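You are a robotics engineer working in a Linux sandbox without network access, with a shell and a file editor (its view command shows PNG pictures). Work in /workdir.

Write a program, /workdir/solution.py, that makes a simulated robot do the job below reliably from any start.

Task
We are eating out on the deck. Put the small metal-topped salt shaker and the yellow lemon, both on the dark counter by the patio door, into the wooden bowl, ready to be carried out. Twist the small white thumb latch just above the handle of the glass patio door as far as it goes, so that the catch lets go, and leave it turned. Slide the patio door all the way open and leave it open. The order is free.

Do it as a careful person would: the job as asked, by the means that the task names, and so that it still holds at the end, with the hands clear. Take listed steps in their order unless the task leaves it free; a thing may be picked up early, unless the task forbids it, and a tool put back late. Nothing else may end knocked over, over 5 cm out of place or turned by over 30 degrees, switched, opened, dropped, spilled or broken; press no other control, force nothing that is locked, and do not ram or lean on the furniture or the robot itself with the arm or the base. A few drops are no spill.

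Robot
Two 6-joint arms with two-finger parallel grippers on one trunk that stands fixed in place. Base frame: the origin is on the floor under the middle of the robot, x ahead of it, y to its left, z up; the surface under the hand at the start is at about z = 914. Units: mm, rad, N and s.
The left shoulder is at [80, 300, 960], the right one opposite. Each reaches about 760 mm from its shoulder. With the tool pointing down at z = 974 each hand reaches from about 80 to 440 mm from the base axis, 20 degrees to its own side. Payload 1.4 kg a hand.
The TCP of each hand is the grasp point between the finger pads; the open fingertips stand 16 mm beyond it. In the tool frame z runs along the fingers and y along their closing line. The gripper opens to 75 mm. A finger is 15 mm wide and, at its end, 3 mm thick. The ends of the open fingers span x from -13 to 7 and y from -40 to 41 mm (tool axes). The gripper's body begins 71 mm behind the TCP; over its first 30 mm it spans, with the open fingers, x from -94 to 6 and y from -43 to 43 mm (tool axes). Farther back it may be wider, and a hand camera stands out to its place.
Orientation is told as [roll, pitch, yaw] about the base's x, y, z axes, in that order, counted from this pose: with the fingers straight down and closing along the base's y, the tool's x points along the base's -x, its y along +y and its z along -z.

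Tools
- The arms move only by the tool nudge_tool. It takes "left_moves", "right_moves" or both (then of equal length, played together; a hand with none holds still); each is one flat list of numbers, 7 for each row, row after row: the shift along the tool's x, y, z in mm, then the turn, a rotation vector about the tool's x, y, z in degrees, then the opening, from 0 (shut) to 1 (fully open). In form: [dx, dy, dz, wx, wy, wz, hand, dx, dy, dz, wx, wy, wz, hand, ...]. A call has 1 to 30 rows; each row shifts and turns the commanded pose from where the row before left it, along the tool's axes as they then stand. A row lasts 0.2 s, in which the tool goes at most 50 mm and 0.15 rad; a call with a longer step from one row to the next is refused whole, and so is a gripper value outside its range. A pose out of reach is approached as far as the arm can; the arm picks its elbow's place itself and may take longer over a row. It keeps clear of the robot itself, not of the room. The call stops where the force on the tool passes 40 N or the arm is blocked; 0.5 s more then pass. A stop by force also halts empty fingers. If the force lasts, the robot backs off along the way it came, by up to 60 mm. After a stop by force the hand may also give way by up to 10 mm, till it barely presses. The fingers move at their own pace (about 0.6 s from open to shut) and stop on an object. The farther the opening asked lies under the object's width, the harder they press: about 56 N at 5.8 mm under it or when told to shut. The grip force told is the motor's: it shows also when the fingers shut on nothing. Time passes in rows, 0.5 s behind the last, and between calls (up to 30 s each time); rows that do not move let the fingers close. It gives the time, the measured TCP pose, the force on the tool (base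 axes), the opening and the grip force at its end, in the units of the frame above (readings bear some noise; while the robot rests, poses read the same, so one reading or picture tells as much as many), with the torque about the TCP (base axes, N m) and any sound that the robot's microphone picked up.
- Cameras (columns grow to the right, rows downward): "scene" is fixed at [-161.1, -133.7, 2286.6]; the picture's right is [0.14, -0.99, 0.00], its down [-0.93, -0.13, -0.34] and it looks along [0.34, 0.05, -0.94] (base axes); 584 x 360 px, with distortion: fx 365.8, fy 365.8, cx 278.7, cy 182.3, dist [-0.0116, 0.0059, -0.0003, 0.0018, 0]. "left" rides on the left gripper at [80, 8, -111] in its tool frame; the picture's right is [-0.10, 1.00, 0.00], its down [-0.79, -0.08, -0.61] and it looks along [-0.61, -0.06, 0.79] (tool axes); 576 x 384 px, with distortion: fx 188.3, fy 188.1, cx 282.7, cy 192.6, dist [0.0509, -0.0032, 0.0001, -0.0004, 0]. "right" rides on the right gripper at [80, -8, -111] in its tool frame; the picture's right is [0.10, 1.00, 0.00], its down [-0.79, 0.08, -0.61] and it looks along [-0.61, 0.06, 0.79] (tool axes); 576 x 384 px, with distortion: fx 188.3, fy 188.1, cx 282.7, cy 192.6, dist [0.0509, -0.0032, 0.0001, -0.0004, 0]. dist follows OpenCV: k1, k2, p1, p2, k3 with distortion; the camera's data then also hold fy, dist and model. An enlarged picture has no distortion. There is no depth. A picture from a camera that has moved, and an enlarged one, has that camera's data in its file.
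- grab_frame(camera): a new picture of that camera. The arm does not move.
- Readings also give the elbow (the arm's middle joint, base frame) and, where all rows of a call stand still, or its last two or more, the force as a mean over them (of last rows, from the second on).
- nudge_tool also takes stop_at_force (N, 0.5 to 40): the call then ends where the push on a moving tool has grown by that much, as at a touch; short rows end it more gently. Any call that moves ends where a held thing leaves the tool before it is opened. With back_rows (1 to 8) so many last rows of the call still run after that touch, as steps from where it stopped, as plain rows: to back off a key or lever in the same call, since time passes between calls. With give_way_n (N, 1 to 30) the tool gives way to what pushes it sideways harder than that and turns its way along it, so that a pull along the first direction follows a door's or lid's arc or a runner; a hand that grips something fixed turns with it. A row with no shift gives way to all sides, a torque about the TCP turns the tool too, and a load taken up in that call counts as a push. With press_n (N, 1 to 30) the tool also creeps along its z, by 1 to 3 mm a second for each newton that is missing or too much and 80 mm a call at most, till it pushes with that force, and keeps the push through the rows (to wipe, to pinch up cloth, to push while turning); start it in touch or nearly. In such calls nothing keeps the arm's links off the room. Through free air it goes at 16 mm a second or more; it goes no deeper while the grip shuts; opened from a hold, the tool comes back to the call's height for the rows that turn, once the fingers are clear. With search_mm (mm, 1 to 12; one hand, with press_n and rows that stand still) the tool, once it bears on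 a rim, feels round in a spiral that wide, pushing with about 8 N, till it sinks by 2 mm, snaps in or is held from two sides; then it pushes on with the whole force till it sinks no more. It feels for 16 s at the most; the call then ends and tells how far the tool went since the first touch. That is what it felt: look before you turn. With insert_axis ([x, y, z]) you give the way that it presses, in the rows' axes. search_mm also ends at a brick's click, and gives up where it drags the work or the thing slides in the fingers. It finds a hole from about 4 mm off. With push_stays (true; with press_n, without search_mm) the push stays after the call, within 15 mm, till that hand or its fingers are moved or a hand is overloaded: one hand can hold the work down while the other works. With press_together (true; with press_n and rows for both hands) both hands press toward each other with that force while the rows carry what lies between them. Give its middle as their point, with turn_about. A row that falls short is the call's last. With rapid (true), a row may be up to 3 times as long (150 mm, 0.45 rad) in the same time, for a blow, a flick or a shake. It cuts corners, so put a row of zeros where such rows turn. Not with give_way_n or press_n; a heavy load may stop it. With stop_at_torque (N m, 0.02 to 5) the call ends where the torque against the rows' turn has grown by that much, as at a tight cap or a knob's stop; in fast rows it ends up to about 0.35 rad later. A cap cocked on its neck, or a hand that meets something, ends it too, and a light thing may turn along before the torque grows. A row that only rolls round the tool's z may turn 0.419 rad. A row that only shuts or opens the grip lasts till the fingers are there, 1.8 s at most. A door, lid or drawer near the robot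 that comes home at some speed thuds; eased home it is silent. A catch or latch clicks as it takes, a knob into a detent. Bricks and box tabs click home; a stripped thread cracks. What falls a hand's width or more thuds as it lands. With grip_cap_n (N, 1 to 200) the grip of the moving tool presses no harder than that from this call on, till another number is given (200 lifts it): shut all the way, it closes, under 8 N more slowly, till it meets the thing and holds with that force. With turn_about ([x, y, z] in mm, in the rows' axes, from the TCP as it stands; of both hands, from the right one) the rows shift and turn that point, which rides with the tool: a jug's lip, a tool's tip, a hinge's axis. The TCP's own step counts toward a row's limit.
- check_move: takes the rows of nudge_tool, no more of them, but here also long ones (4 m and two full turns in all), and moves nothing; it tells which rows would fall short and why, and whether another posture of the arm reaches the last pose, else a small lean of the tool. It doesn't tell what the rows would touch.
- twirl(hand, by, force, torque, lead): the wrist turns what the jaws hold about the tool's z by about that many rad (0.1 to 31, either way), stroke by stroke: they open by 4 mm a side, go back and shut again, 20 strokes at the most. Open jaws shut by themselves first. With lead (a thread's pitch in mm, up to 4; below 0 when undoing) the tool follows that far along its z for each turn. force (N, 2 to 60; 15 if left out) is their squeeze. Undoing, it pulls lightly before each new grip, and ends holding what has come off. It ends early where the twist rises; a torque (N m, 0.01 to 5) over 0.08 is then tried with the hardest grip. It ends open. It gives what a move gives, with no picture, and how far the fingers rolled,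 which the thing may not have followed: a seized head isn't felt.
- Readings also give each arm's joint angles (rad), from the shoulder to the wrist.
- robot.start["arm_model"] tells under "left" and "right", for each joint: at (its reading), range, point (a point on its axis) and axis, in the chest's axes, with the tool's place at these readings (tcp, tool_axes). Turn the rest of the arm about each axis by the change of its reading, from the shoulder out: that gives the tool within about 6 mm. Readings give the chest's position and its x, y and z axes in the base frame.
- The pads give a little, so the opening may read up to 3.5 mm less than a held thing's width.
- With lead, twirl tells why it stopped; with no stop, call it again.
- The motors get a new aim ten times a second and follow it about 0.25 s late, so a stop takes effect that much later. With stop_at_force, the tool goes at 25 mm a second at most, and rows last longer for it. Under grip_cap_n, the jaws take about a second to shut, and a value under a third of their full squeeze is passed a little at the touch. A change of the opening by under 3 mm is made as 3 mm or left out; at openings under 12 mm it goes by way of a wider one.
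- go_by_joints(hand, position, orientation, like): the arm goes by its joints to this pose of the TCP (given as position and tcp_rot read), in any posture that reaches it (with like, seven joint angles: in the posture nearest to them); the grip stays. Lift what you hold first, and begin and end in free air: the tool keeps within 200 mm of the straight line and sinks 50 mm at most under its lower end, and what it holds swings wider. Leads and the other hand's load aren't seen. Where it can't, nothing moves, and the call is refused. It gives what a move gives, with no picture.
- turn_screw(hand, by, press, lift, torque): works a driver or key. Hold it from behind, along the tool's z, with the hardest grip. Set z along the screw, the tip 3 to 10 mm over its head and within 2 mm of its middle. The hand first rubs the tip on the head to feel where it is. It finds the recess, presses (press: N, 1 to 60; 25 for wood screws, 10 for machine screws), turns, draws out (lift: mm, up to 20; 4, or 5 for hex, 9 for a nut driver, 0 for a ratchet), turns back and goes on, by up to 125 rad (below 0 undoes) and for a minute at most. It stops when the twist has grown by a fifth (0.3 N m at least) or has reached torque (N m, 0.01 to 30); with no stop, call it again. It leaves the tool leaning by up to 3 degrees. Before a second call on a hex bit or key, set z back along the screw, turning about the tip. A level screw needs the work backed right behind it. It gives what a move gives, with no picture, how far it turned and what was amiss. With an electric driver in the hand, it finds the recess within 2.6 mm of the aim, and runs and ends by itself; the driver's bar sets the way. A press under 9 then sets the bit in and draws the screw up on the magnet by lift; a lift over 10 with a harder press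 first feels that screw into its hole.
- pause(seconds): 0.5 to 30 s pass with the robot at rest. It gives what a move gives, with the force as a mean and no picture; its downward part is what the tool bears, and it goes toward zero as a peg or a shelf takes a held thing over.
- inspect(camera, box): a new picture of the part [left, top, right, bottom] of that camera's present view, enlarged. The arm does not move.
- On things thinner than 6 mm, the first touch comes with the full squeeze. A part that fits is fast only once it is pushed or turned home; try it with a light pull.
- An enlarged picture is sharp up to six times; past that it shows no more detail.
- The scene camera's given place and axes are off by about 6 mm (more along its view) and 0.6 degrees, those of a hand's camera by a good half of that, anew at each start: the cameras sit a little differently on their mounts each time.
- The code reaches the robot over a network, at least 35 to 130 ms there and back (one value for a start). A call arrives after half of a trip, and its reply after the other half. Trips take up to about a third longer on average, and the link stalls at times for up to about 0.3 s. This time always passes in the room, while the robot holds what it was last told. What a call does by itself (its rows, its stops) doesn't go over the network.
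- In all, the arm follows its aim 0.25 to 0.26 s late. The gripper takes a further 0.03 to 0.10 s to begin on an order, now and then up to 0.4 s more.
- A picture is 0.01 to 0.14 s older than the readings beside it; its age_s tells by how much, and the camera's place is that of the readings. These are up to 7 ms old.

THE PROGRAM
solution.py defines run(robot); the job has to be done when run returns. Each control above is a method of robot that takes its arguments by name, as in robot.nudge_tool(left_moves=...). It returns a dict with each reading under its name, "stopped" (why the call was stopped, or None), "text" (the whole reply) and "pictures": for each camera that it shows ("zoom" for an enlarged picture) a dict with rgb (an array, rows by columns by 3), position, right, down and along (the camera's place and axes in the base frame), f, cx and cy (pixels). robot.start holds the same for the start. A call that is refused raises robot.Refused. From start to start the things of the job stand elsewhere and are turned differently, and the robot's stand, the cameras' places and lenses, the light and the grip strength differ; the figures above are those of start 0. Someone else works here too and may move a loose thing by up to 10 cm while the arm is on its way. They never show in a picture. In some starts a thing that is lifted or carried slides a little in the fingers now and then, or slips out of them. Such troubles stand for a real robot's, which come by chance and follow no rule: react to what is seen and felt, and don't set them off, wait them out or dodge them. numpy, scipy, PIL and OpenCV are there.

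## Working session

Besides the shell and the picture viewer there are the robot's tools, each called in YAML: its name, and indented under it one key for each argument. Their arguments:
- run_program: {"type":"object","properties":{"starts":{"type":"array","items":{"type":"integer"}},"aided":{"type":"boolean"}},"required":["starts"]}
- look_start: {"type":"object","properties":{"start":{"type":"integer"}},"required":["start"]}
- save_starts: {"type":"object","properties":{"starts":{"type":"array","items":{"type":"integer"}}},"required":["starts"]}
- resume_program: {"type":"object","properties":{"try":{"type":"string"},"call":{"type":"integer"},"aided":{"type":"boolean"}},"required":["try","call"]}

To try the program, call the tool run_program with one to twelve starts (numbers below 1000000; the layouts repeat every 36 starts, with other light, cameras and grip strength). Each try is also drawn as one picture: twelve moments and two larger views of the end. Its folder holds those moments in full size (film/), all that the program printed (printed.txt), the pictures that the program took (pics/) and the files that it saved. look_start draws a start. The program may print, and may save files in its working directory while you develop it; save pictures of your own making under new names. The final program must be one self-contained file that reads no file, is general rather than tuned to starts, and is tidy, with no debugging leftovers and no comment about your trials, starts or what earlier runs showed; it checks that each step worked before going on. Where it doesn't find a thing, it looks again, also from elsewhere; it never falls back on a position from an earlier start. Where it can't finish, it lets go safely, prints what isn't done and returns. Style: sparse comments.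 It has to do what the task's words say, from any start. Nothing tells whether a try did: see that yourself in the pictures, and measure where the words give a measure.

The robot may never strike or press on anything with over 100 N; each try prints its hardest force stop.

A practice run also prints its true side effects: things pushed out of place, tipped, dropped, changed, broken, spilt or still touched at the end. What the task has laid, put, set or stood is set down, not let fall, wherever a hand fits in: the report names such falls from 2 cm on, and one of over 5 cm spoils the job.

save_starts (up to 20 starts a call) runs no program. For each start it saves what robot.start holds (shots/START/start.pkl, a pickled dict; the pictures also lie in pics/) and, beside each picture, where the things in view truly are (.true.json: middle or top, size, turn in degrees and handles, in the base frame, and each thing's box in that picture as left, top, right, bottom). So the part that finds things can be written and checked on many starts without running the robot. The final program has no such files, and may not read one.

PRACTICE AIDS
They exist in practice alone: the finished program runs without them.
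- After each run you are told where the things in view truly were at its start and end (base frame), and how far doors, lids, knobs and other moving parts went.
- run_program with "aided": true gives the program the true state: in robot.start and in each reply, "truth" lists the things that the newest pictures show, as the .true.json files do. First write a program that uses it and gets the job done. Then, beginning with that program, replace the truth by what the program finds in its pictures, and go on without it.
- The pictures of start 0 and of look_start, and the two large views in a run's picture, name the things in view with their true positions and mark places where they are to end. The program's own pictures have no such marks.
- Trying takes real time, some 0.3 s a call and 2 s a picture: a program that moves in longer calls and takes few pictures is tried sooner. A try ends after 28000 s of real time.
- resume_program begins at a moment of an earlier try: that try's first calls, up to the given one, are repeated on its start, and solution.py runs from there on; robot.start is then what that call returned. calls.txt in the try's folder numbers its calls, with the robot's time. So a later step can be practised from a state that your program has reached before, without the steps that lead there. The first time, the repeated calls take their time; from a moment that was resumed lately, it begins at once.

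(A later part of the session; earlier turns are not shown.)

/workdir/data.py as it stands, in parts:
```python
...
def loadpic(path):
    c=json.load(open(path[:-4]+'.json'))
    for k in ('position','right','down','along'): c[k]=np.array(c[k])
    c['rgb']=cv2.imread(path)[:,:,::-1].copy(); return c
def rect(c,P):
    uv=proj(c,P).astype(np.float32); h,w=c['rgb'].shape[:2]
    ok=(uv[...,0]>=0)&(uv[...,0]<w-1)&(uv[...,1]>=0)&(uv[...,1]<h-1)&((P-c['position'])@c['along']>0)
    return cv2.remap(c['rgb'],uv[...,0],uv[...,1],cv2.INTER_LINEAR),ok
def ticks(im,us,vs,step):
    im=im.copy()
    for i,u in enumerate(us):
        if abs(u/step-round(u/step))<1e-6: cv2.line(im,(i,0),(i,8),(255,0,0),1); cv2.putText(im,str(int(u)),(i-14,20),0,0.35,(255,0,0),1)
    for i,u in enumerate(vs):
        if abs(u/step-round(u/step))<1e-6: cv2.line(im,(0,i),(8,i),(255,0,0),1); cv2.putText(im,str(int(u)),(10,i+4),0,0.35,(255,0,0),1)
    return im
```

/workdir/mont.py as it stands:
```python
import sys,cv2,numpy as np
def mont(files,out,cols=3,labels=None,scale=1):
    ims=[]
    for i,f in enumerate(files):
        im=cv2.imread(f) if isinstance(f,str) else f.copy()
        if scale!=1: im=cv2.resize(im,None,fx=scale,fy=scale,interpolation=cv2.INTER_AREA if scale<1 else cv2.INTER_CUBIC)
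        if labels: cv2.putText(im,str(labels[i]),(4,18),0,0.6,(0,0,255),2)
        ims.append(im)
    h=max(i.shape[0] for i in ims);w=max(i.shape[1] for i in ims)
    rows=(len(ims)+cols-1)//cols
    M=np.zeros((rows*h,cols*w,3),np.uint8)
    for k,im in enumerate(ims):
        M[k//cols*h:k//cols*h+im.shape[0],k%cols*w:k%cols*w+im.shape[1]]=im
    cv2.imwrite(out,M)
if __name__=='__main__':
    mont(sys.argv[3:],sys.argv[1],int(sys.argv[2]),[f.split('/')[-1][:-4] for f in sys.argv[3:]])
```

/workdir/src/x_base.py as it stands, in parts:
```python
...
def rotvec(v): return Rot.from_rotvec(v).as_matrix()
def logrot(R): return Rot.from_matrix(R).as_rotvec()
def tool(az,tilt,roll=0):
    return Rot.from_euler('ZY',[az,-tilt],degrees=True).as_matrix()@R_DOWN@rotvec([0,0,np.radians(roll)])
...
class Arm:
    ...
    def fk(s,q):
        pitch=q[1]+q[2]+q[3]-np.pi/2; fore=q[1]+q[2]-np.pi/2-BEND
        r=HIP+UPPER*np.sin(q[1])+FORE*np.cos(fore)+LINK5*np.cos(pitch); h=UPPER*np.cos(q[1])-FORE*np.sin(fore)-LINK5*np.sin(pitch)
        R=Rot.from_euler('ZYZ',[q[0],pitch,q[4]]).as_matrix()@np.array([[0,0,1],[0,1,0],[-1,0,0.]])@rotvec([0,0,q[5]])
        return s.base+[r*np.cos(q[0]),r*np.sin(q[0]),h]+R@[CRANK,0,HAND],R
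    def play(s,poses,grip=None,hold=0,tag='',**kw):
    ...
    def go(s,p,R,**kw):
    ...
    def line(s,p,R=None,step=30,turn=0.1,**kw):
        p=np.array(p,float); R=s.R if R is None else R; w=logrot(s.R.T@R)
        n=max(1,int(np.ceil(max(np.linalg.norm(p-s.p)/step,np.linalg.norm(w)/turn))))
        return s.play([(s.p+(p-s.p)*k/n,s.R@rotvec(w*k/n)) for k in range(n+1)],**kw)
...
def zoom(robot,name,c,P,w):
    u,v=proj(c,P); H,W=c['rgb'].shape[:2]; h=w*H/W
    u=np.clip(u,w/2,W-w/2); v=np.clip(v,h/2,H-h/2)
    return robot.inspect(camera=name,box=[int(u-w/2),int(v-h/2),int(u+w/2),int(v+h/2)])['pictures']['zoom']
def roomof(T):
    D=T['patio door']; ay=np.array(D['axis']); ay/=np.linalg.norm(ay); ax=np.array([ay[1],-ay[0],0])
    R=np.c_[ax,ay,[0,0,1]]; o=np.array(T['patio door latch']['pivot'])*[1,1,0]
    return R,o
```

View /workdir/v/a.png

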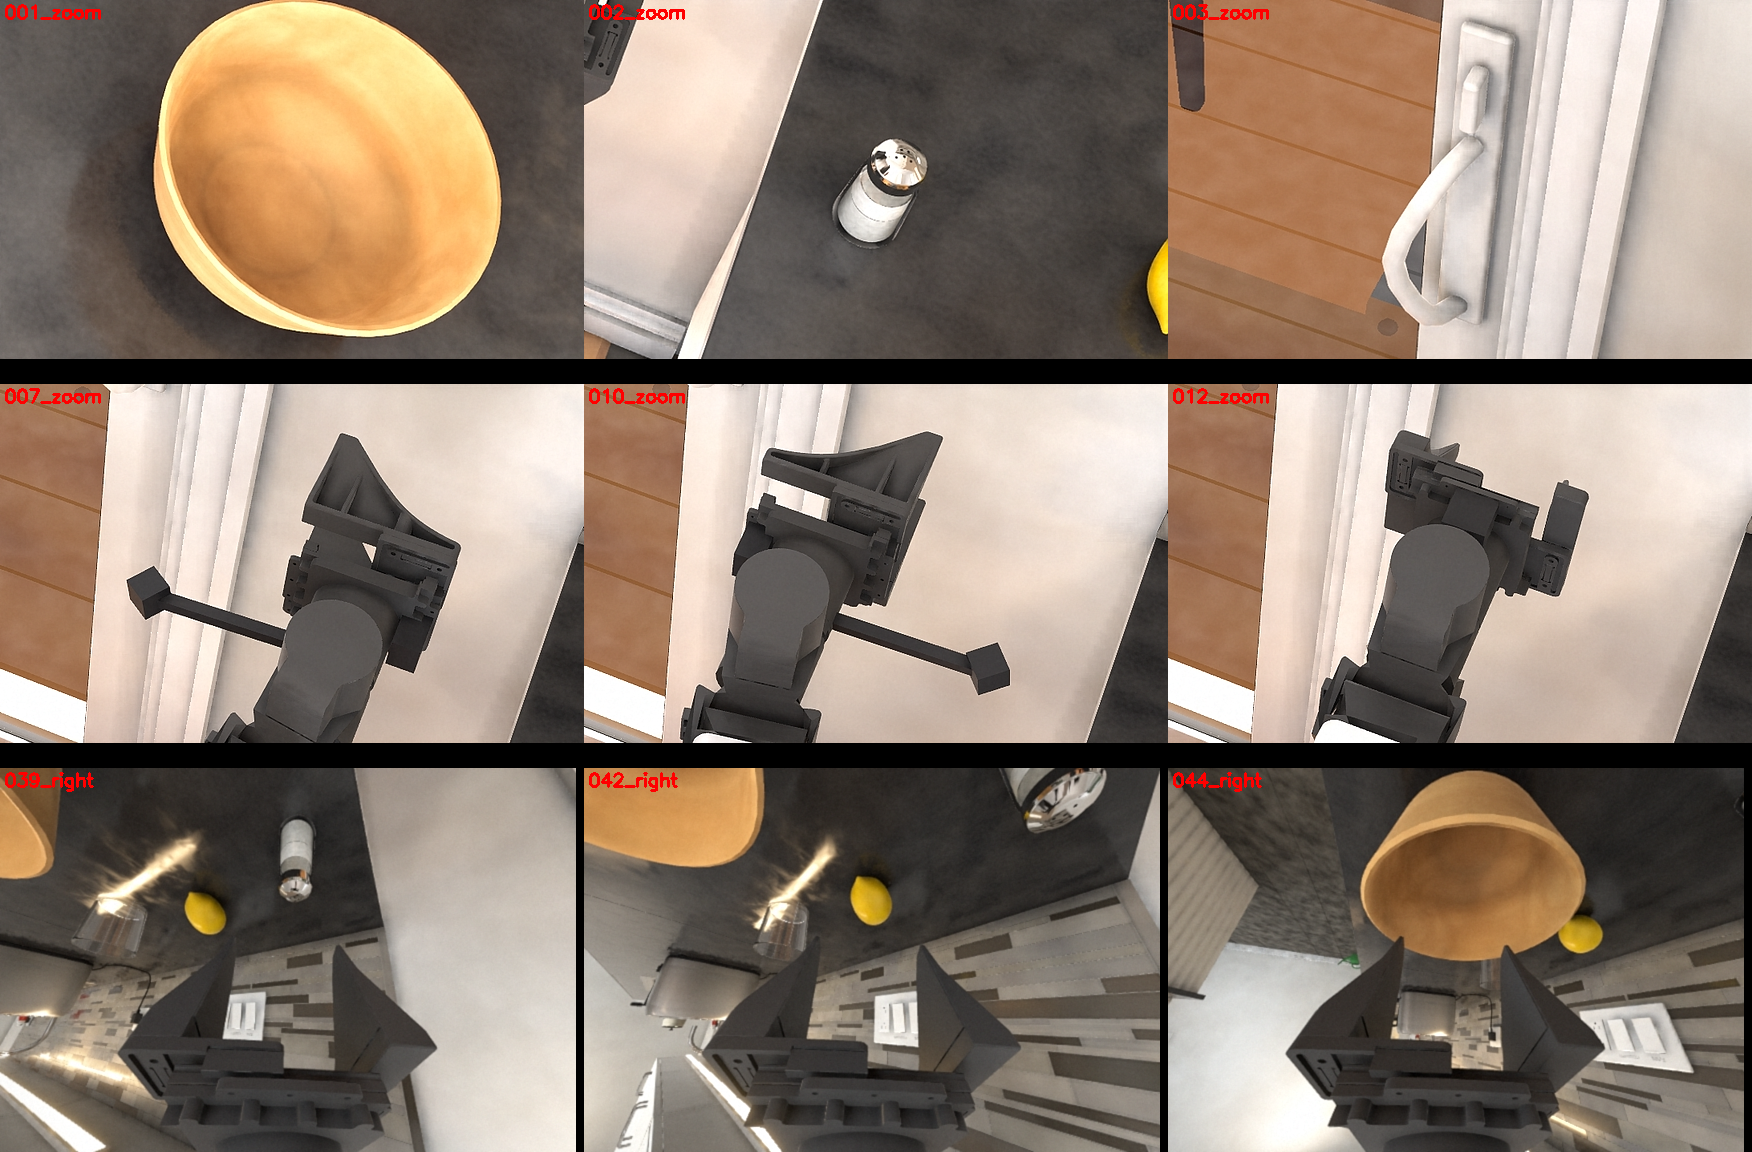

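View /workdir/v/b.png

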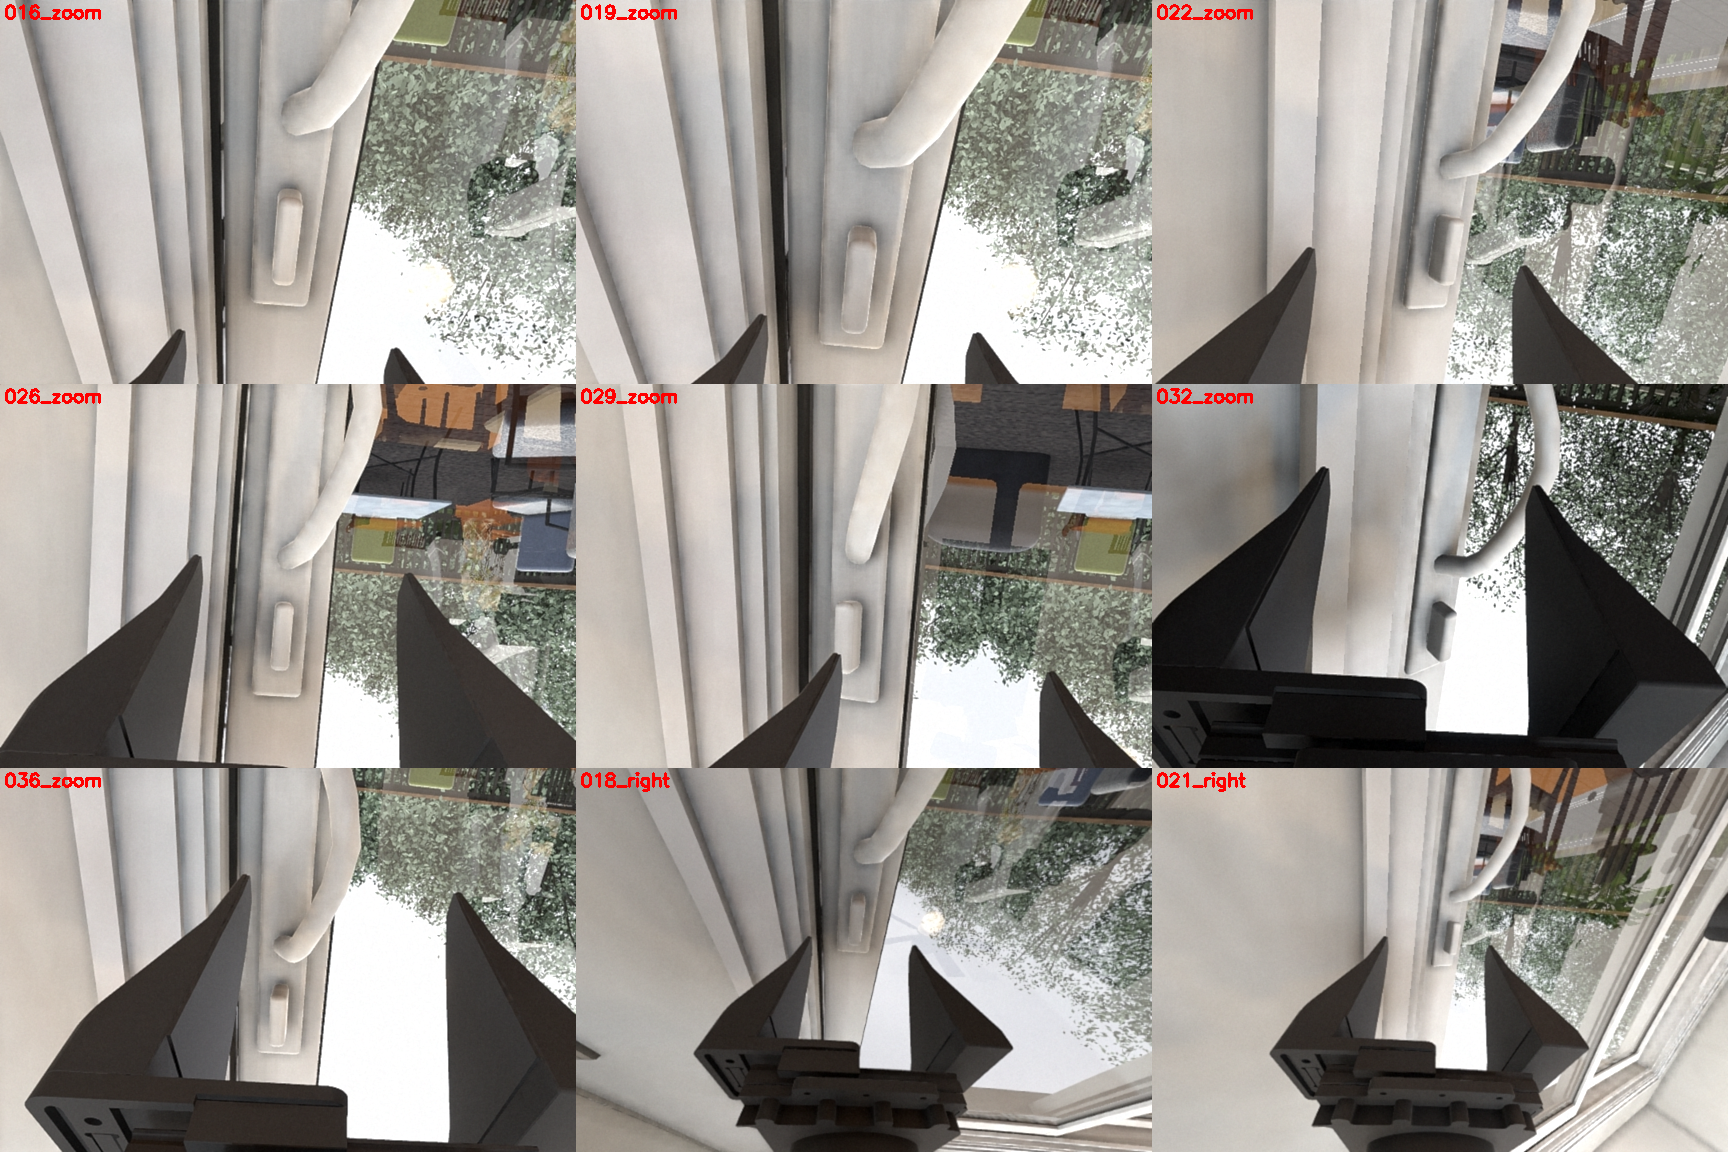

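```bash
cd /workdir; cat > r1.py <<'E'
from data import *
from mont import mont
D='runs/007_start4/pics/'
o=np.array([670,-94,0.])
outs=[]
ys=np.arange(130,-130,-0.5); zs=np.arange(1220,860,-0.5); Y,Z=np.meshgrid(ys,zs)
for n in ['003_zoom','016_zoom','026_zoom']:
    im,ok=rect(loadpic(D+n+'.png'),np.stack([0*Y,Y,Z],-1)+o); outs.append(ticks(im,ys,zs,20))
mont([x[:,:,::-1] for x in outs],'v/a.png',3)
outs=[]
ys=np.arange(140,-140,-0.5); xs=np.arange(40,-200,-0.5); Y,X=np.meshgrid(ys,xs)
for n,p,dz in [('007_zoom',[479.9,-298.9,1102.3],40),('010_zoom',[479.8,-301.7,1099.3],40),('010_zoom',[479.8,-301.7,1099.3],0)]:
    im,ok=rect(loadpic(D+n+'.png'),np.stack([X,Y,0*Y+dz],-1)+p); outs.append(ticks(im,ys,xs,20))
mont([x[:,:,::-1] for x in outs],'v/b.png',3)
E
python3 r1.py
```

```text
(no output)
```

View /workdir/v/a.png

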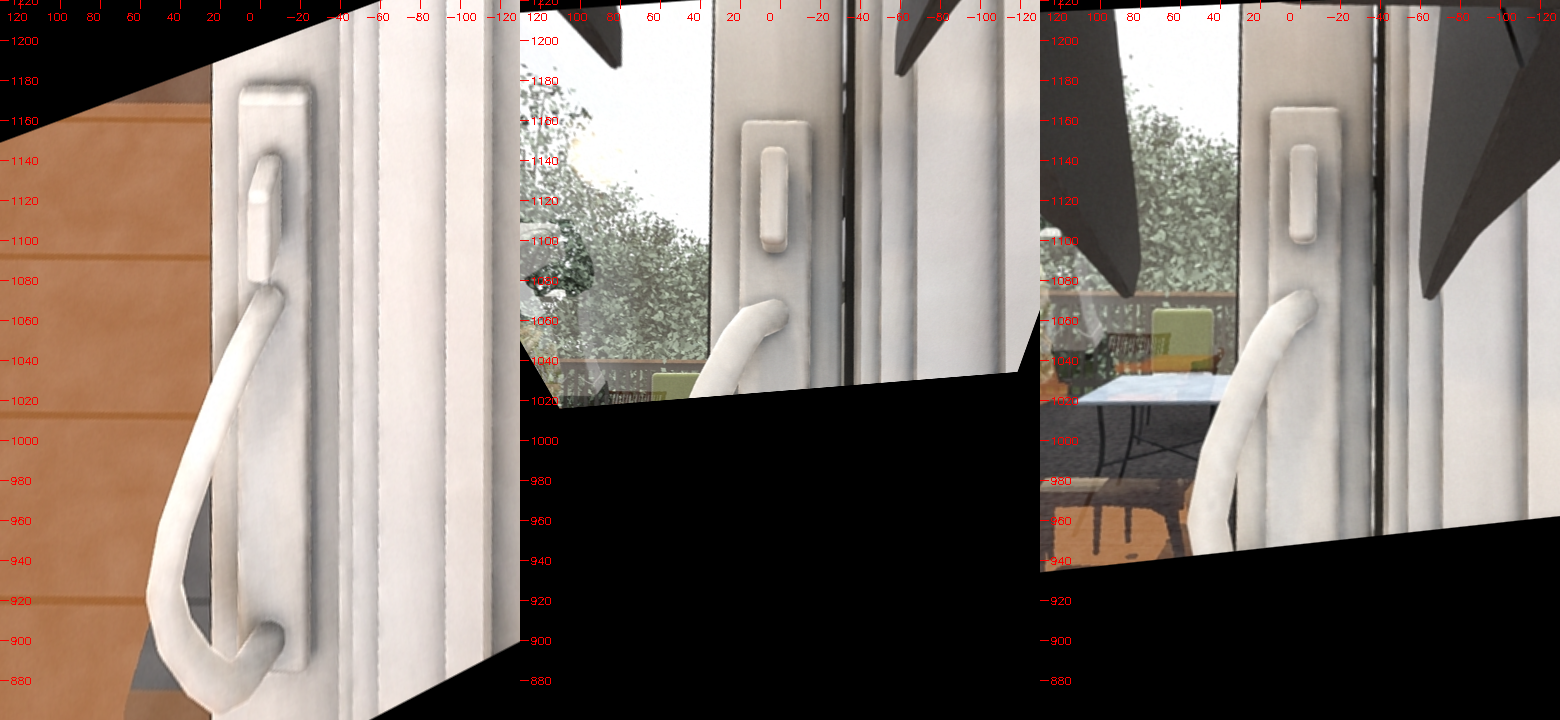

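View /workdir/v/b.png

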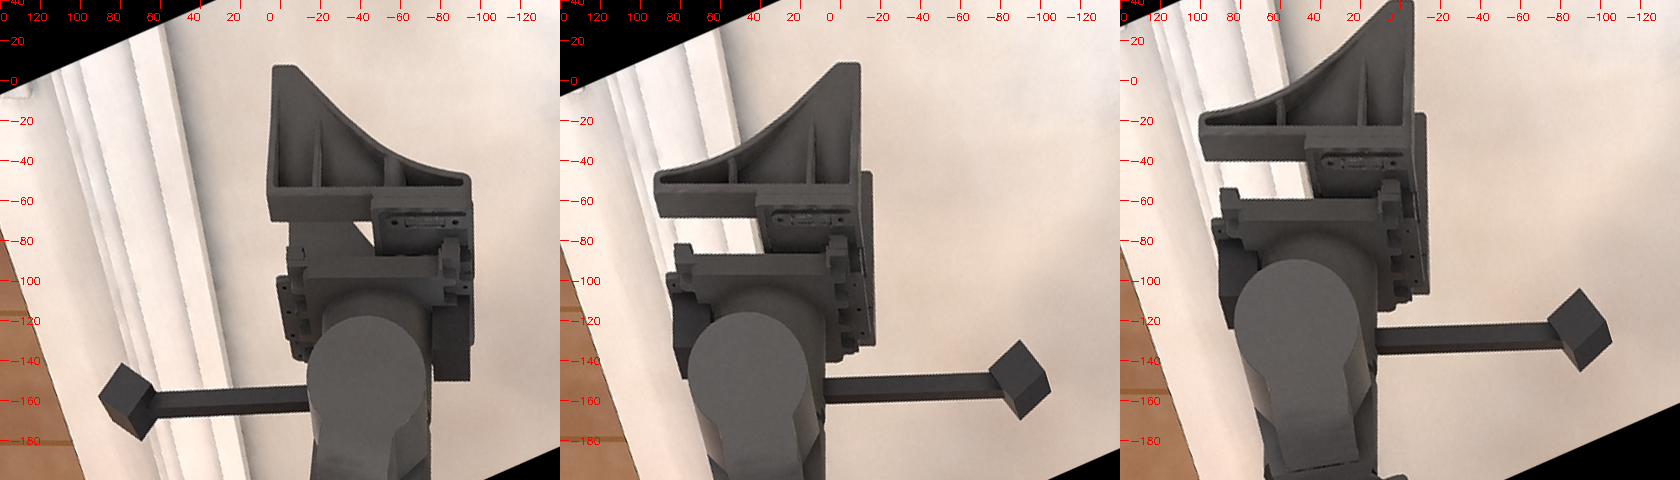

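```bash
cd /workdir
cat > src/x3.py <<'E'
def run(robot):
    T={t['name']:t for t in robot.start['truth']}
    A=Arm(robot,'right'); L=Arm(robot,'left'); S=robot.start['pictures']['scene']
    Rr,o=roomof(T); piv=o+[0,0,1140]
    A.go([450,-300,1100],tool(0,60,0),grip=0.5)
    R=tool(0,90)
    A.go(piv+[-60,0,-18],R)
    A.line(piv+[-45,0,-18],R,tag='near')
    A.line(piv+[-5,0,-18],R,step=4,stop_at_force=10,tag='in')
    robot.grab_frame(camera='right'); zoom(robot,'scene',S,piv-[30,0,40],97)
    A.play([(A.p,A.R)],grip=0,hold=4,tag='shut')
    c=robot.grab_frame(camera='right')['pictures']['right']
    p0,R0=A.p.copy(),A.R.copy(); pv=p0+[0,0,18]
    def at(a):
        Q=rotvec([-np.radians(a),0,0]); return pv+Q@(p0-pv),Q@R0
    for a in range(0,70,10):
        A.play([at(a),at(a+5),at(a+10)],tag=f'turn{a+10}')
        print('   roll',np.degrees(logrot(A.R@R0.T)))
    robot.grab_frame(camera='right'); r=robot.grab_frame(camera='scene'); print([t for t in r['truth'] if 'latch' in t['name']])
    A.play([at(70),at(65),at(60),at(55)],tag='ease')
    A.play([(A.p,A.R)],grip=0.45,hold=3,tag='open')
    A.line(A.p-[70,0,0]); 
    A.go(piv+[-100,0,-20],R); c=robot.grab_frame(camera='right')['pictures']['right']; zoom(robot,'right',c,piv-[0,0,60],288)
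    A.go([400,-300,1100],tool(0,60,0))
    zoom(robot,'scene',S,piv-[0,0,110],97)
    h=o+[-49,35,982]
    R=tool(-10,90)
    L.go([450,200,1050],tool(-10,70),grip=0.7)
    L.go(h-70*R[:,2],R); L.line(h-40*R[:,2],R)
    robot.grab_frame(camera='left')
    L.line(h+12*R[:,2],R,step=8,stop_at_force=15,tag='in')
    L.play([(L.p,L.R)],grip=0,hold=4,tag='shut')
    robot.grab_frame(camera='left'); zoom(robot,'scene',S,h,97)
    p,R=L.p.copy(),L.R.copy()
    for n in [1,1,1,1,2,4,10,10,10,10,10,10,2,2,1,1,1,1]:
        ps=[(p+[0,10*k,0],R) for k in range(n+1)]; p=ps[-1][0]
        r=L.play(ps,tag='slide')
        if r['stopped']: break
    robot.grab_frame(camera='left');r=robot.grab_frame(camera='scene')
E
cat src/x_base.py src/x3.py > solution.py
```

```text
(no output)
```

run_program:
  starts: [4]
  aided: true

```text
start 4: the program ran to its end; ended at 42 s after 40 calls; force stops 1, the hardest at 42 N; side effects: patio door is still touched; patio door was not taken as far as it goes; picture: runs/008_start4/film.png
truly, at the start (base frame, mm): salt shaker middle [383.0, -540.0, 958.0], turned -157.0 degrees; wooden bowl middle [166.0, -670.0, 970.0], turned 48.0 degrees; lemon middle [413.0, -734.0, 942.0], turned -18.0 degrees; patio door latch middle [671.0, -102.0, 1132.0], turned to -0.0 degrees (shut 0.0, open 50.0); patio door middle [698.0, 297.0, 993.0], slid to 0.0 (shut 0.0, open 740.0)
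truly, at the end (base frame, mm): salt shaker middle [383.0, -540.0, 958.0], turned -157.0 degrees; wooden bowl middle [166.0, -670.0, 970.0], turned 48.0 degrees; lemon middle [413.0, -734.0, 942.0], turned -18.0 degrees; patio door latch middle [671.0, -105.0, 1141.0], turned to 50.0 degrees (shut 0.0, open 50.0); patio door middle [698.0, 297.0, 993.0], slid to 0.1 (shut 0.0, open 740.0)
truly, parts that move: patio door latch turns from 0 (shut) to 50 (open) degrees: -0 at the start, -0 to 50 on the way, 50 at the end; patio door slides from 0 (shut) to 740 (open) mm: 0 at the start, 0 to 0.1 on the way, 0.1 at the end
ick
   roll [-51.18  -0.41   2.11]
turn70 r 17.3 p [ 662.2 -104.  1128.8] err [ 0.3  8.9 -7.5] [11.   0.5  2.3] f [-5.  -2.1 -0.2] tq [1.76 0.53 0.15] op 15.5 57.1
   roll [-58.97  -0.9    2.26]
[{'name': 'patio door latch', 'centre': [671.0, -105.0, 1141.0], 'handles': [[654.0, -111.0, 1126.0]], 'moves': 'turns', 'axis': [-1.0, 0.0, 0.0], 'pivot': [670.0, -94.0, 1140.0], 'now': 50.0, 'shut_open': [0.0, 50.0]}]
ease r 18.8 p [ 662.  -102.9 1128.8] err [ 0.1  7.8 -3.4] [ 3.9 -0.3  1.9] f [-1.3 -0.4  0.1] tq [0.73 1.08 0.13] op 12.2 57.2
open r 20.2 p [ 661.6 -106.3 1132.4] err [-0.4 -3.4  3.6] [-3.1 -0.3 -0.8] f [-1.4 -1.1 -0.8] tq [ 0.07 -0.04  0.07] op 33.1 0.0
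 r 21.4 p [ 595.8 -107.2 1127.3] err [ 4.2 -0.9 -5.1] [-0.5  0.8 -0.4] f [7.9 3.6 0.9] tq [0.04 0.04 0.05] op 33.1 0.1
 r 23.6 p [ 568.   -91.7 1123. ] err [-2.   2.3  3. ] [-0.7 -0.8 -0.1] f [ 1.  -0.5 -0.4] tq [-0.01 -0.07  0.03] op 33.1 0.1
 r 26.1 p [ 402.9 -304.4 1102.5] err [ 2.9 -4.4  2.5] [ 0.2 -0.6 -0.2] f [ 1.1  0.7 -0.9] tq [-0.05 -0.12 -0.02] op 33.1 0.0
 l 28.8 p [ 450.6  199.5 1048.9] err [ 0.6 -0.5 -1.1] [ 0.   0.5 -0.3] f [ 4.4 -0.8  2.1] tq [0.   0.11 0.  ] op 52.9 0.1
 l 31.1 p [551.4 -43.1 981.8] err [-0.7  3.7 -0.2] [ 0.   0.3 -0. ] f [-5.6  7.   1.8] tq [ 0.03  0.07 -0.06] op 52.9 0.1
 l 32.1 p [581.1 -54.4 986.6] err [-0.5 -2.3  4.6] [-0.7 -0.6  0.5] f [-3.2  2.2  2.5] tq [0.06 0.07 0.05] op 52.9 0.2
in l 34.9 p [631.8 -61.9 983. ] err [-1.  -0.8  1. ] [ 0.2 -0.5 -0.1] f [-5.8  4.2  0.7] tq [-0.07 -0.08  0.03] op 52.9 0.2
shut l 36.7 p [633.4 -58.  984. ] err [1.6 3.9 1. ] [-0.9  0.2  1.3] f [-5.3  4.8  1.6] tq [-0.35  0.08 -0.24] op 17.3 56.3
slide l 37.7 p [634.5 -56.2 984.4] err [ 1.1 -8.2  0.4] [-0.3 -0.7 -0.6] f [ 5.2 -4.8 -0.4] tq [-0.06  0.02  0.32] op 17.3 57.2
slide l 38.5 p [634.2 -55.  984.8] err [  0.8 -17.    0.8] [-0.6 -1.2 -3.1] f [ 9.8 -9.2 -0.2] tq [0.04 0.05 0.34] op 17.3 57.1
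slide l 39.4 p [633.6 -54.7 985.2] err [  0.2 -26.7   1.2] [-0.9 -1.5 -5.6] f [ 16.1 -13.9  -0.3] tq [0.11 0.13 0.24] op 16.9 57.4
slide l 40.2 p [632.7 -54.2 985.7] err [ -0.7 -36.2   1.7] [-1.1 -1.8 -8.2] f [ 23.3 -17.8  -2. ] tq [0.24 0.14 0.18] op 16.9 57.1
slide l 41.2 p [630.2 -58.1 984.6] err [ -3.2 -60.1   0.6] [ -1.7  -2.3 -12.6] f [-3.9  4.  -0.8] tq [-0.14 -0.19 -0.67] op 16.9 57.0 stops so far: 1, the hardest at 42 N stopped in row 2 (left hand): the force on the tool passed its limit at 42 N (the readings are from after the stop); the commanded pose is now the measured one
```

```bash
cd /workdir/runs/008_start4; head -21 printed.txt | cut -c1-260; cd pics; ls *.png | tr '\n' ' '; python3 ../../../mont.py /workdir/v/a.png 3 $(ls *.png | grep -v ^000 | grep -v scene | head -9)
```

```text
 r 2.4 p [ 450.9 -300.2 1099.1] err [ 0.9 -0.2 -0.9] [-0.3  0.3  0.1] f [ 0.7 -1.   0.6] tq [0.01 0.03 0.  ] op 38.2 0.0
 r 4.4 p [ 604.5  -96.1 1123.7] err [-5.5 -2.1  1.7] [0.1 0.2 0.2] f [-3.2 -2.4  0.9] tq [0.   0.12 0.06] op 38.2 0.1
near r 5.2 p [ 624.3  -92.5 1125.2] err [-0.7  1.5  3.2] [ 0.3 -0.6 -0.1] f [-7.1 -2.5 -1.9] tq [0.05 0.03 0.01] op 38.2 0.0
in r 8.2 p [ 662.1  -94.6 1125. ] err [-2.9 -0.6  3. ] [ 0.1 -0.4 -0.9] f [2.9 0.8 1.3] tq [-0.06  0.09 -0.07] op 38.2 0.0 stopped in row 11 (right hand): the force on the tool changed by as much as was asked; the commanded pose now lies on the row's line, as 
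shut r 10.1 p [ 661.9  -96.  1124.5] err [-0.2 -1.4 -0.5] [-0.   0.3 -0.2] f [-2.8 -0.4  0.3] tq [ 0.28 -0.07  0.64] op 11.9 56.7
turn10 r 11.2 p [ 660.9  -95.9 1124.9] err [-1.   3.2  0.1] [2.2 0.  0.9] f [-2.2 -2.4  0.2] tq [0.4  0.04 0.21] op 11.9 56.7
   roll [-7.8  -0.08  0.91]
turn20 r 12.2 p [ 661.   -98.  1125.1] err [-0.9  4.2 -0.5] [2.6 0.2 1.4] f [-0.3 -1.1  1.1] tq [ 0.35  0.53 -0.08] op 11.9 57.6
   roll [-17.37  -0.05   1.41]
turn30 r 13.2 p [ 661.3  -99.5 1125.7] err [-0.6  5.5 -1.2] [2.7 0.3 1.8] f [-2.7 -1.5 -0.5] tq [ 0.35  0.47 -0.22] op 11.9 56.7
   roll [-27.28  -0.21   1.78]
turn40 r 14.2 p [ 661.5 -101.4 1126.3] err [-0.4  6.2 -2.4] [2.3 0.5 2.1] f [-6.9 -3.2 -0.5] tq [0.4  0.08 0.09] op 11.9 56.9
   roll [-37.71  -0.27   2.13]
turn50 r 15.3 p [ 661.6 -103.5 1127.7] err [-0.3  6.3 -3.2] [2.3 0.8 2.2] f [5.  2.1 1.7] tq [ 0.28  0.8  -0.19] op 11.9 57.2
   roll [-47.69  -0.21   2.4 ]
turn60 r 16.3 p [ 661.6 -103.  1128. ] err [-0.3  8.6 -5.5] [8.8 0.7 2. ] f [ 0.5 -0.3  0.6] tq [1.45 0.58 0.31] op 12.2 57.4 heard: click
   roll [-51.18  -0.41   2.11]
turn70 r 17.3 p [ 662.2 -104.  1128.8] err [ 0.3  8.9 -7.5] [11.   0.5  2.3] f [-5.  -2.1 -0.2] tq [1.76 0.53 0.15] op 15.5 57.1
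   roll [-58.97  -0.9    2.26]
[{'name': 'patio door latch', 'centre': [671.0, -105.0, 1141.0], 'handles': [[654.0, -111.0, 1126.0]], 'moves': 'turns', 'axis': [-1.0, 0.0, 0.0], 'pivot': [670.0, -94.0, 1140.0], 'now': 50.0, 'shut_open': [0.0, 50.0]}]
ease r 18.8 p [ 662.  -102.9 1128.8] err [ 0.1  7.8 -3.4] [ 3.9 -0.3  1.9] f [-1.3 -0.4  0.1] tq [0.73 1.08 0.13] op 12.2 57.2
000_left.png 000_right.png 000_scene.png 006_right.png 007_zoom.png 009_right.png 019_right.png 020_scene.png 026_right.png 027_zoom.png 029_zoom.png 034_left.png 038_left.png 039_zoom.png 046_left.png 047_scene.png 
```

View /workdir/v/a.png

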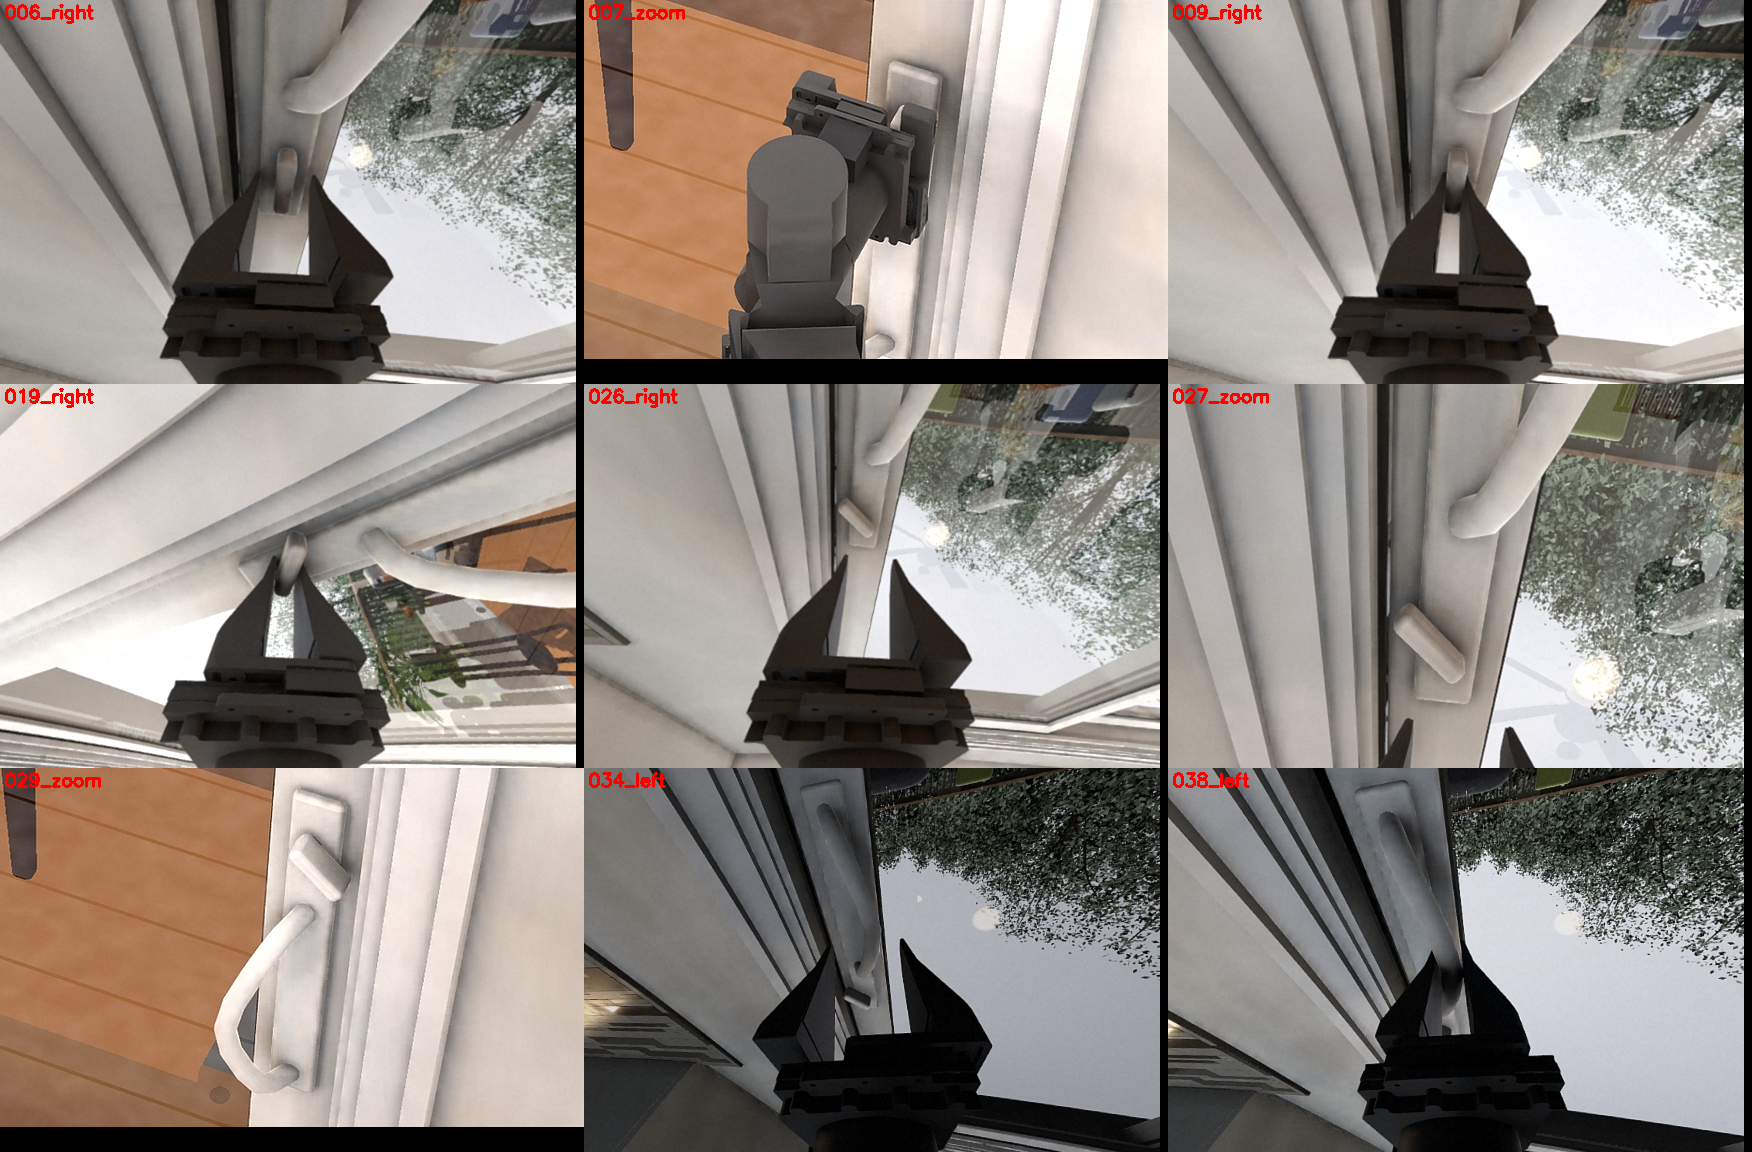

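```bash
cd /workdir
tail -14 runs/008_start4/calls.txt
cat >> src/x_base.py <<'E'
def jac(A,q):
    p,R=A.fk(q); J=np.zeros((6,6))
    for i in range(6):
        d=np.zeros(6); d[i]=1e-5; p2,R2=A.fk(q+d); J[:3,i]=(p2-p)/1e-2; J[3:,i]=logrot(R2@R.T)/1e-5
    return J
E
cat > src/x4.py <<'E'
def run(robot):
    L=Arm(robot,'left'); L.grip=0
    K=np.array([80,80,80,10,10,10.])
    q0=L.q.copy(); p0,R0=L.fk(q0); qc=q0.copy(); J=jac(L,q0)
    for F in [5,10,15,20,24,27,30,33,36,39]:
        qn=q0+J[:3].T@[0,F,0]/K
        r=L.play([L.fk(qc+(qn-qc)*k/2) for k in range(3)],tag=f'F{F}'); qc=qn
        print('    dq',(qc-L.q).round(3).tolist(),'tau',-jac(L,L.q).T@np.r_[L.f,L.tq])
        if r['stopped']: break
    robot.grab_frame(camera='left')
E
cat src/x_base.py src/x4.py > solution.py
```

```text
27 31.1 s nudge_tool
28 32.1 s nudge_tool
29 32.2 s grab_frame
30 34.9 s nudge_tool
31 36.7 s nudge_tool
32 36.8 s grab_frame
33 36.9 s inspect
34 37.7 s nudge_tool
35 38.5 s nudge_tool
36 39.4 s nudge_tool
37 40.2 s nudge_tool
38 41.2 s nudge_tool
39 41.4 s grab_frame
40 41.5 s grab_frame
```

resume_program:
  try: "008_start4"
  call: 31
  aided: true

```text
start 4: the program ran to its end; ended at 40 s after 4 calls; force stops 0; side effects: patio door is still touched; patio door was not taken as far as it goes; picture: runs/009_start4/film.png
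truly, at the start (base frame, mm): salt shaker middle [383.0, -540.0, 958.0], turned -157.0 degrees; wooden bowl middle [166.0, -670.0, 970.0], turned 48.0 degrees; lemon middle [413.0, -734.0, 942.0], turned -18.0 degrees; patio door latch middle [671.0, -102.0, 1132.0], turned to -0.0 degrees (shut 0.0, open 50.0); patio door middle [698.0, 297.0, 993.0], slid to 0.0 (shut 0.0, open 740.0)
truly, at the end (base frame, mm): salt shaker middle [383.0, -540.0, 958.0], turned -157.0 degrees; wooden bowl middle [166.0, -670.0, 970.0], turned 48.0 degrees; lemon middle [413.0, -734.0, 942.0], turned -18.0 degrees; patio door latch middle [671.0, -105.0, 1141.0], turned to 50.0 degrees (shut 0.0, open 50.0); patio door middle [698.0, 297.0, 993.0], slid to 0.0 (shut 0.0, open 740.0)
truly, parts that move: patio door latch turns from 0 (shut) to 50 (open) degrees: -0 at the start, -0 to 50 on the way, 50 at the end; patio door slides from 0 (shut) to 740 (open) mm: 0 at the start, 0 to 0 on the way, 0 at the end
F5 l 37.7 p [635.5 -53.7 983.3] err [-10.2 -32.1   4.3] [-1.7 -0.6 -6. ] f [-9.7  3.5  1.3] tq [-0.48  0.08 -0.37] op 17.3 57.5
    dq [0.031, -0.003, 0.008, 0.011, 0.074, 0.02] tau [ 1.79  1.31 -0.6   0.11  0.02  0.4 ]
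F10 l 38.7 p [637.  -51.1 983.5] err [-17.9 -66.2   8.9] [ -3.6  -1.5 -12.2] f [-7.3 -3.4 -0.2] tq [-0.5  -0.02 -0.25] op 17.3 57.1
    dq [0.064, -0.004, 0.015, 0.023, 0.152, 0.041] tau [ 4.78  0.28 -0.28  0.13  0.97  0.69]
F15 l 40.3 p [635.  -55.2 984.1] err [ -25.9 -107.    13.5] [ -6.1  -2.5 -19.8] f [-1.9  1.   1.2] tq [-0.15  0.23 -0.63] op 17.3 57.1 stops so far: 1 stopped in row 2 (left hand): the arm was blocked (hand on something outside); the commanded pose is now the measured one
    dq [0.102, -0.003, 0.019, 0.038, 0.245, 0.07] tau [0.73 0.75 0.15 0.09 0.51 0.16]
```

```bash
cd /workdir; cat > src/x4.py <<'E'
def run(robot):
    L=Arm(robot,'left'); L.grip=0
    K=np.array([80,80,80,10,10,10.])
    q0=L.q.copy(); p0,R0=L.fk(q0); qc=q0.copy(); J=jac(L,q0)
    rad=(L.base-p0)*[1,1,0]; rad/=np.linalg.norm(rad); tan=np.array([rad[1],-rad[0],0]); print(rad,tan,q0)
    for Ft,Fr in [(5,5),(8,10),(10,15),(10,20),(10,25),(10,30),(11,33),(12,33),(13,33),(14,33),(15,33),(16,33),(17,33)]:
        qn=q0+J[:3].T@(Ft*tan+Fr*rad)/K
        r=L.play([L.fk(qc+(qn-qc)*k/2) for k in range(3)],tag=f'F{Ft},{Fr}'); qc=qn
        print('    dq',(qc-L.q).round(3).tolist(),'tau',-jac(L,L.q).T@np.r_[L.f,L.tq])
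        if r['stopped']: break
    robot.grab_frame(camera='left')
E
cat src/x_base.py src/x4.py > solution.py
```

```text
(no output)
```

resume_program:
  try: "008_start4"
  call: 31
  aided: true

```text
start 4: the program ran to its end; ended at 40 s after 4 calls; force stops 0; side effects: patio door is still touched; patio door was not taken as far as it goes; picture: runs/010_start4/film.png
truly, at the start (base frame, mm): salt shaker middle [383.0, -540.0, 958.0], turned -157.0 degrees; wooden bowl middle [166.0, -670.0, 970.0], turned 48.0 degrees; lemon middle [413.0, -734.0, 942.0], turned -18.0 degrees; patio door latch middle [671.0, -102.0, 1132.0], turned to -0.0 degrees (shut 0.0, open 50.0); patio door middle [698.0, 297.0, 993.0], slid to 0.0 (shut 0.0, open 740.0)
truly, at the end (base frame, mm): salt shaker middle [383.0, -540.0, 958.0], turned -157.0 degrees; wooden bowl middle [166.0, -670.0, 970.0], turned 48.0 degrees; lemon middle [413.0, -734.0, 942.0], turned -18.0 degrees; patio door latch middle [671.0, -105.0, 1141.0], turned to 50.0 degrees (shut 0.0, open 50.0); patio door middle [698.0, 297.0, 993.0], slid to 0.0 (shut 0.0, open 740.0)
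truly, parts that move: patio door latch turns from 0 (shut) to 50 (open) degrees: -0 at the start, -0 to 50 on the way, 50 at the end; patio door slides from 0 (shut) to 740 (open) mm: 0 at the start, 0 to 0 on the way, 0 at the end
[-0.85  0.53 -0.  ] [0.53 0.85 0.  ] [-0.68  0.87  1.36 -0.67  0.53 -0.01]
F5,5 l 37.7 p [635.7 -53.1 983.5] err [-11.2 -40.8   8. ] [-2.6 -1.3 -7.8] f [-3.9 -2.2  1.5] tq [-0.35  0.25 -0.24] op 17.3 57.5
    dq [0.037, -0.002, 0.012, 0.021, 0.099, 0.027] tau [2.88 1.04 0.45 0.28 0.69 0.5 ]
F8,10 l 38.7 p [636.8 -51.  983.2] err [-14.6 -69.1  15. ] [ -4.9  -2.6 -13.3] f [-2.4 -5.8  0.4] tq [-0.47  0.11 -0.35] op 17.3 57.1
    dq [0.06, -0.005, 0.024, 0.042, 0.174, 0.046] tau [4.54 0.43 0.64 0.37 1.36 0.75]
F10,15 l 40.3 p [634.8 -55.2 984.1] err [-17.1 -96.   22.5] [ -7.7  -4.  -18.7] f [-2.8  1.8  1.2] tq [-0.12  0.15 -0.59] op 17.3 57.3 stops so far: 1 stopped in row 2 (left hand): the arm was blocked (hand on something outside); the commanded pose is now the measured one
    dq [0.081, -0.005, 0.029, 0.068, 0.248, 0.071] tau [0.55 0.82 0.01 0.08 0.36 0.09]
```

```bash
cd /workdir; sed -n 22,27p runs/008_start4/calls.txt
cat > src/x4.py <<'E'
def run(robot):
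    L=Arm(robot,'left'); o=np.array([670,-94,0.])
    K=np.array([80,80,80,10,10,10.])
    h=o+[-49,35,982]
    R=tool(-70,90)
    L.go([450,200,1050],tool(-30,70),grip=0.55)
    L.go(h-70*R[:,2]-[20,0,0],R); L.line(h-40*R[:,2],R)
    robot.grab_frame(camera='left')
    L.line(h+14*R[:,2],R,step=8,stop_at_force=15,tag='in')
    L.play([(L.p,L.R)],grip=0,hold=4,tag='shut')
    robot.grab_frame(camera='left')
    q0=L.q.copy(); p0,R0=L.fk(q0); qc=q0.copy(); J=jac(L,q0)
    for F in range(6,42,3):
        qn=L.q+J[:3].T@[0,F,0]/K
        r=L.play([L.fk(qc+(qn-qc)*k/2) for k in range(3)],tag=f'F{F}'); qc=qn
        print('    dq',(qc-L.q).round(3).tolist(),'tau',-jac(L,L.q).T@np.r_[L.f,L.tq])
        if r['stopped'] or L.p[1]>p0[1]+60: break
    robot.grab_frame(camera='left')
E
cat src/x_base.py src/x4.py > solution.py
```

```text
22 23.7 s grab_frame
23 23.9 s inspect
24 26.1 s nudge_tool
25 26.2 s inspect
26 28.8 s nudge_tool
27 31.1 s nudge_tool
```

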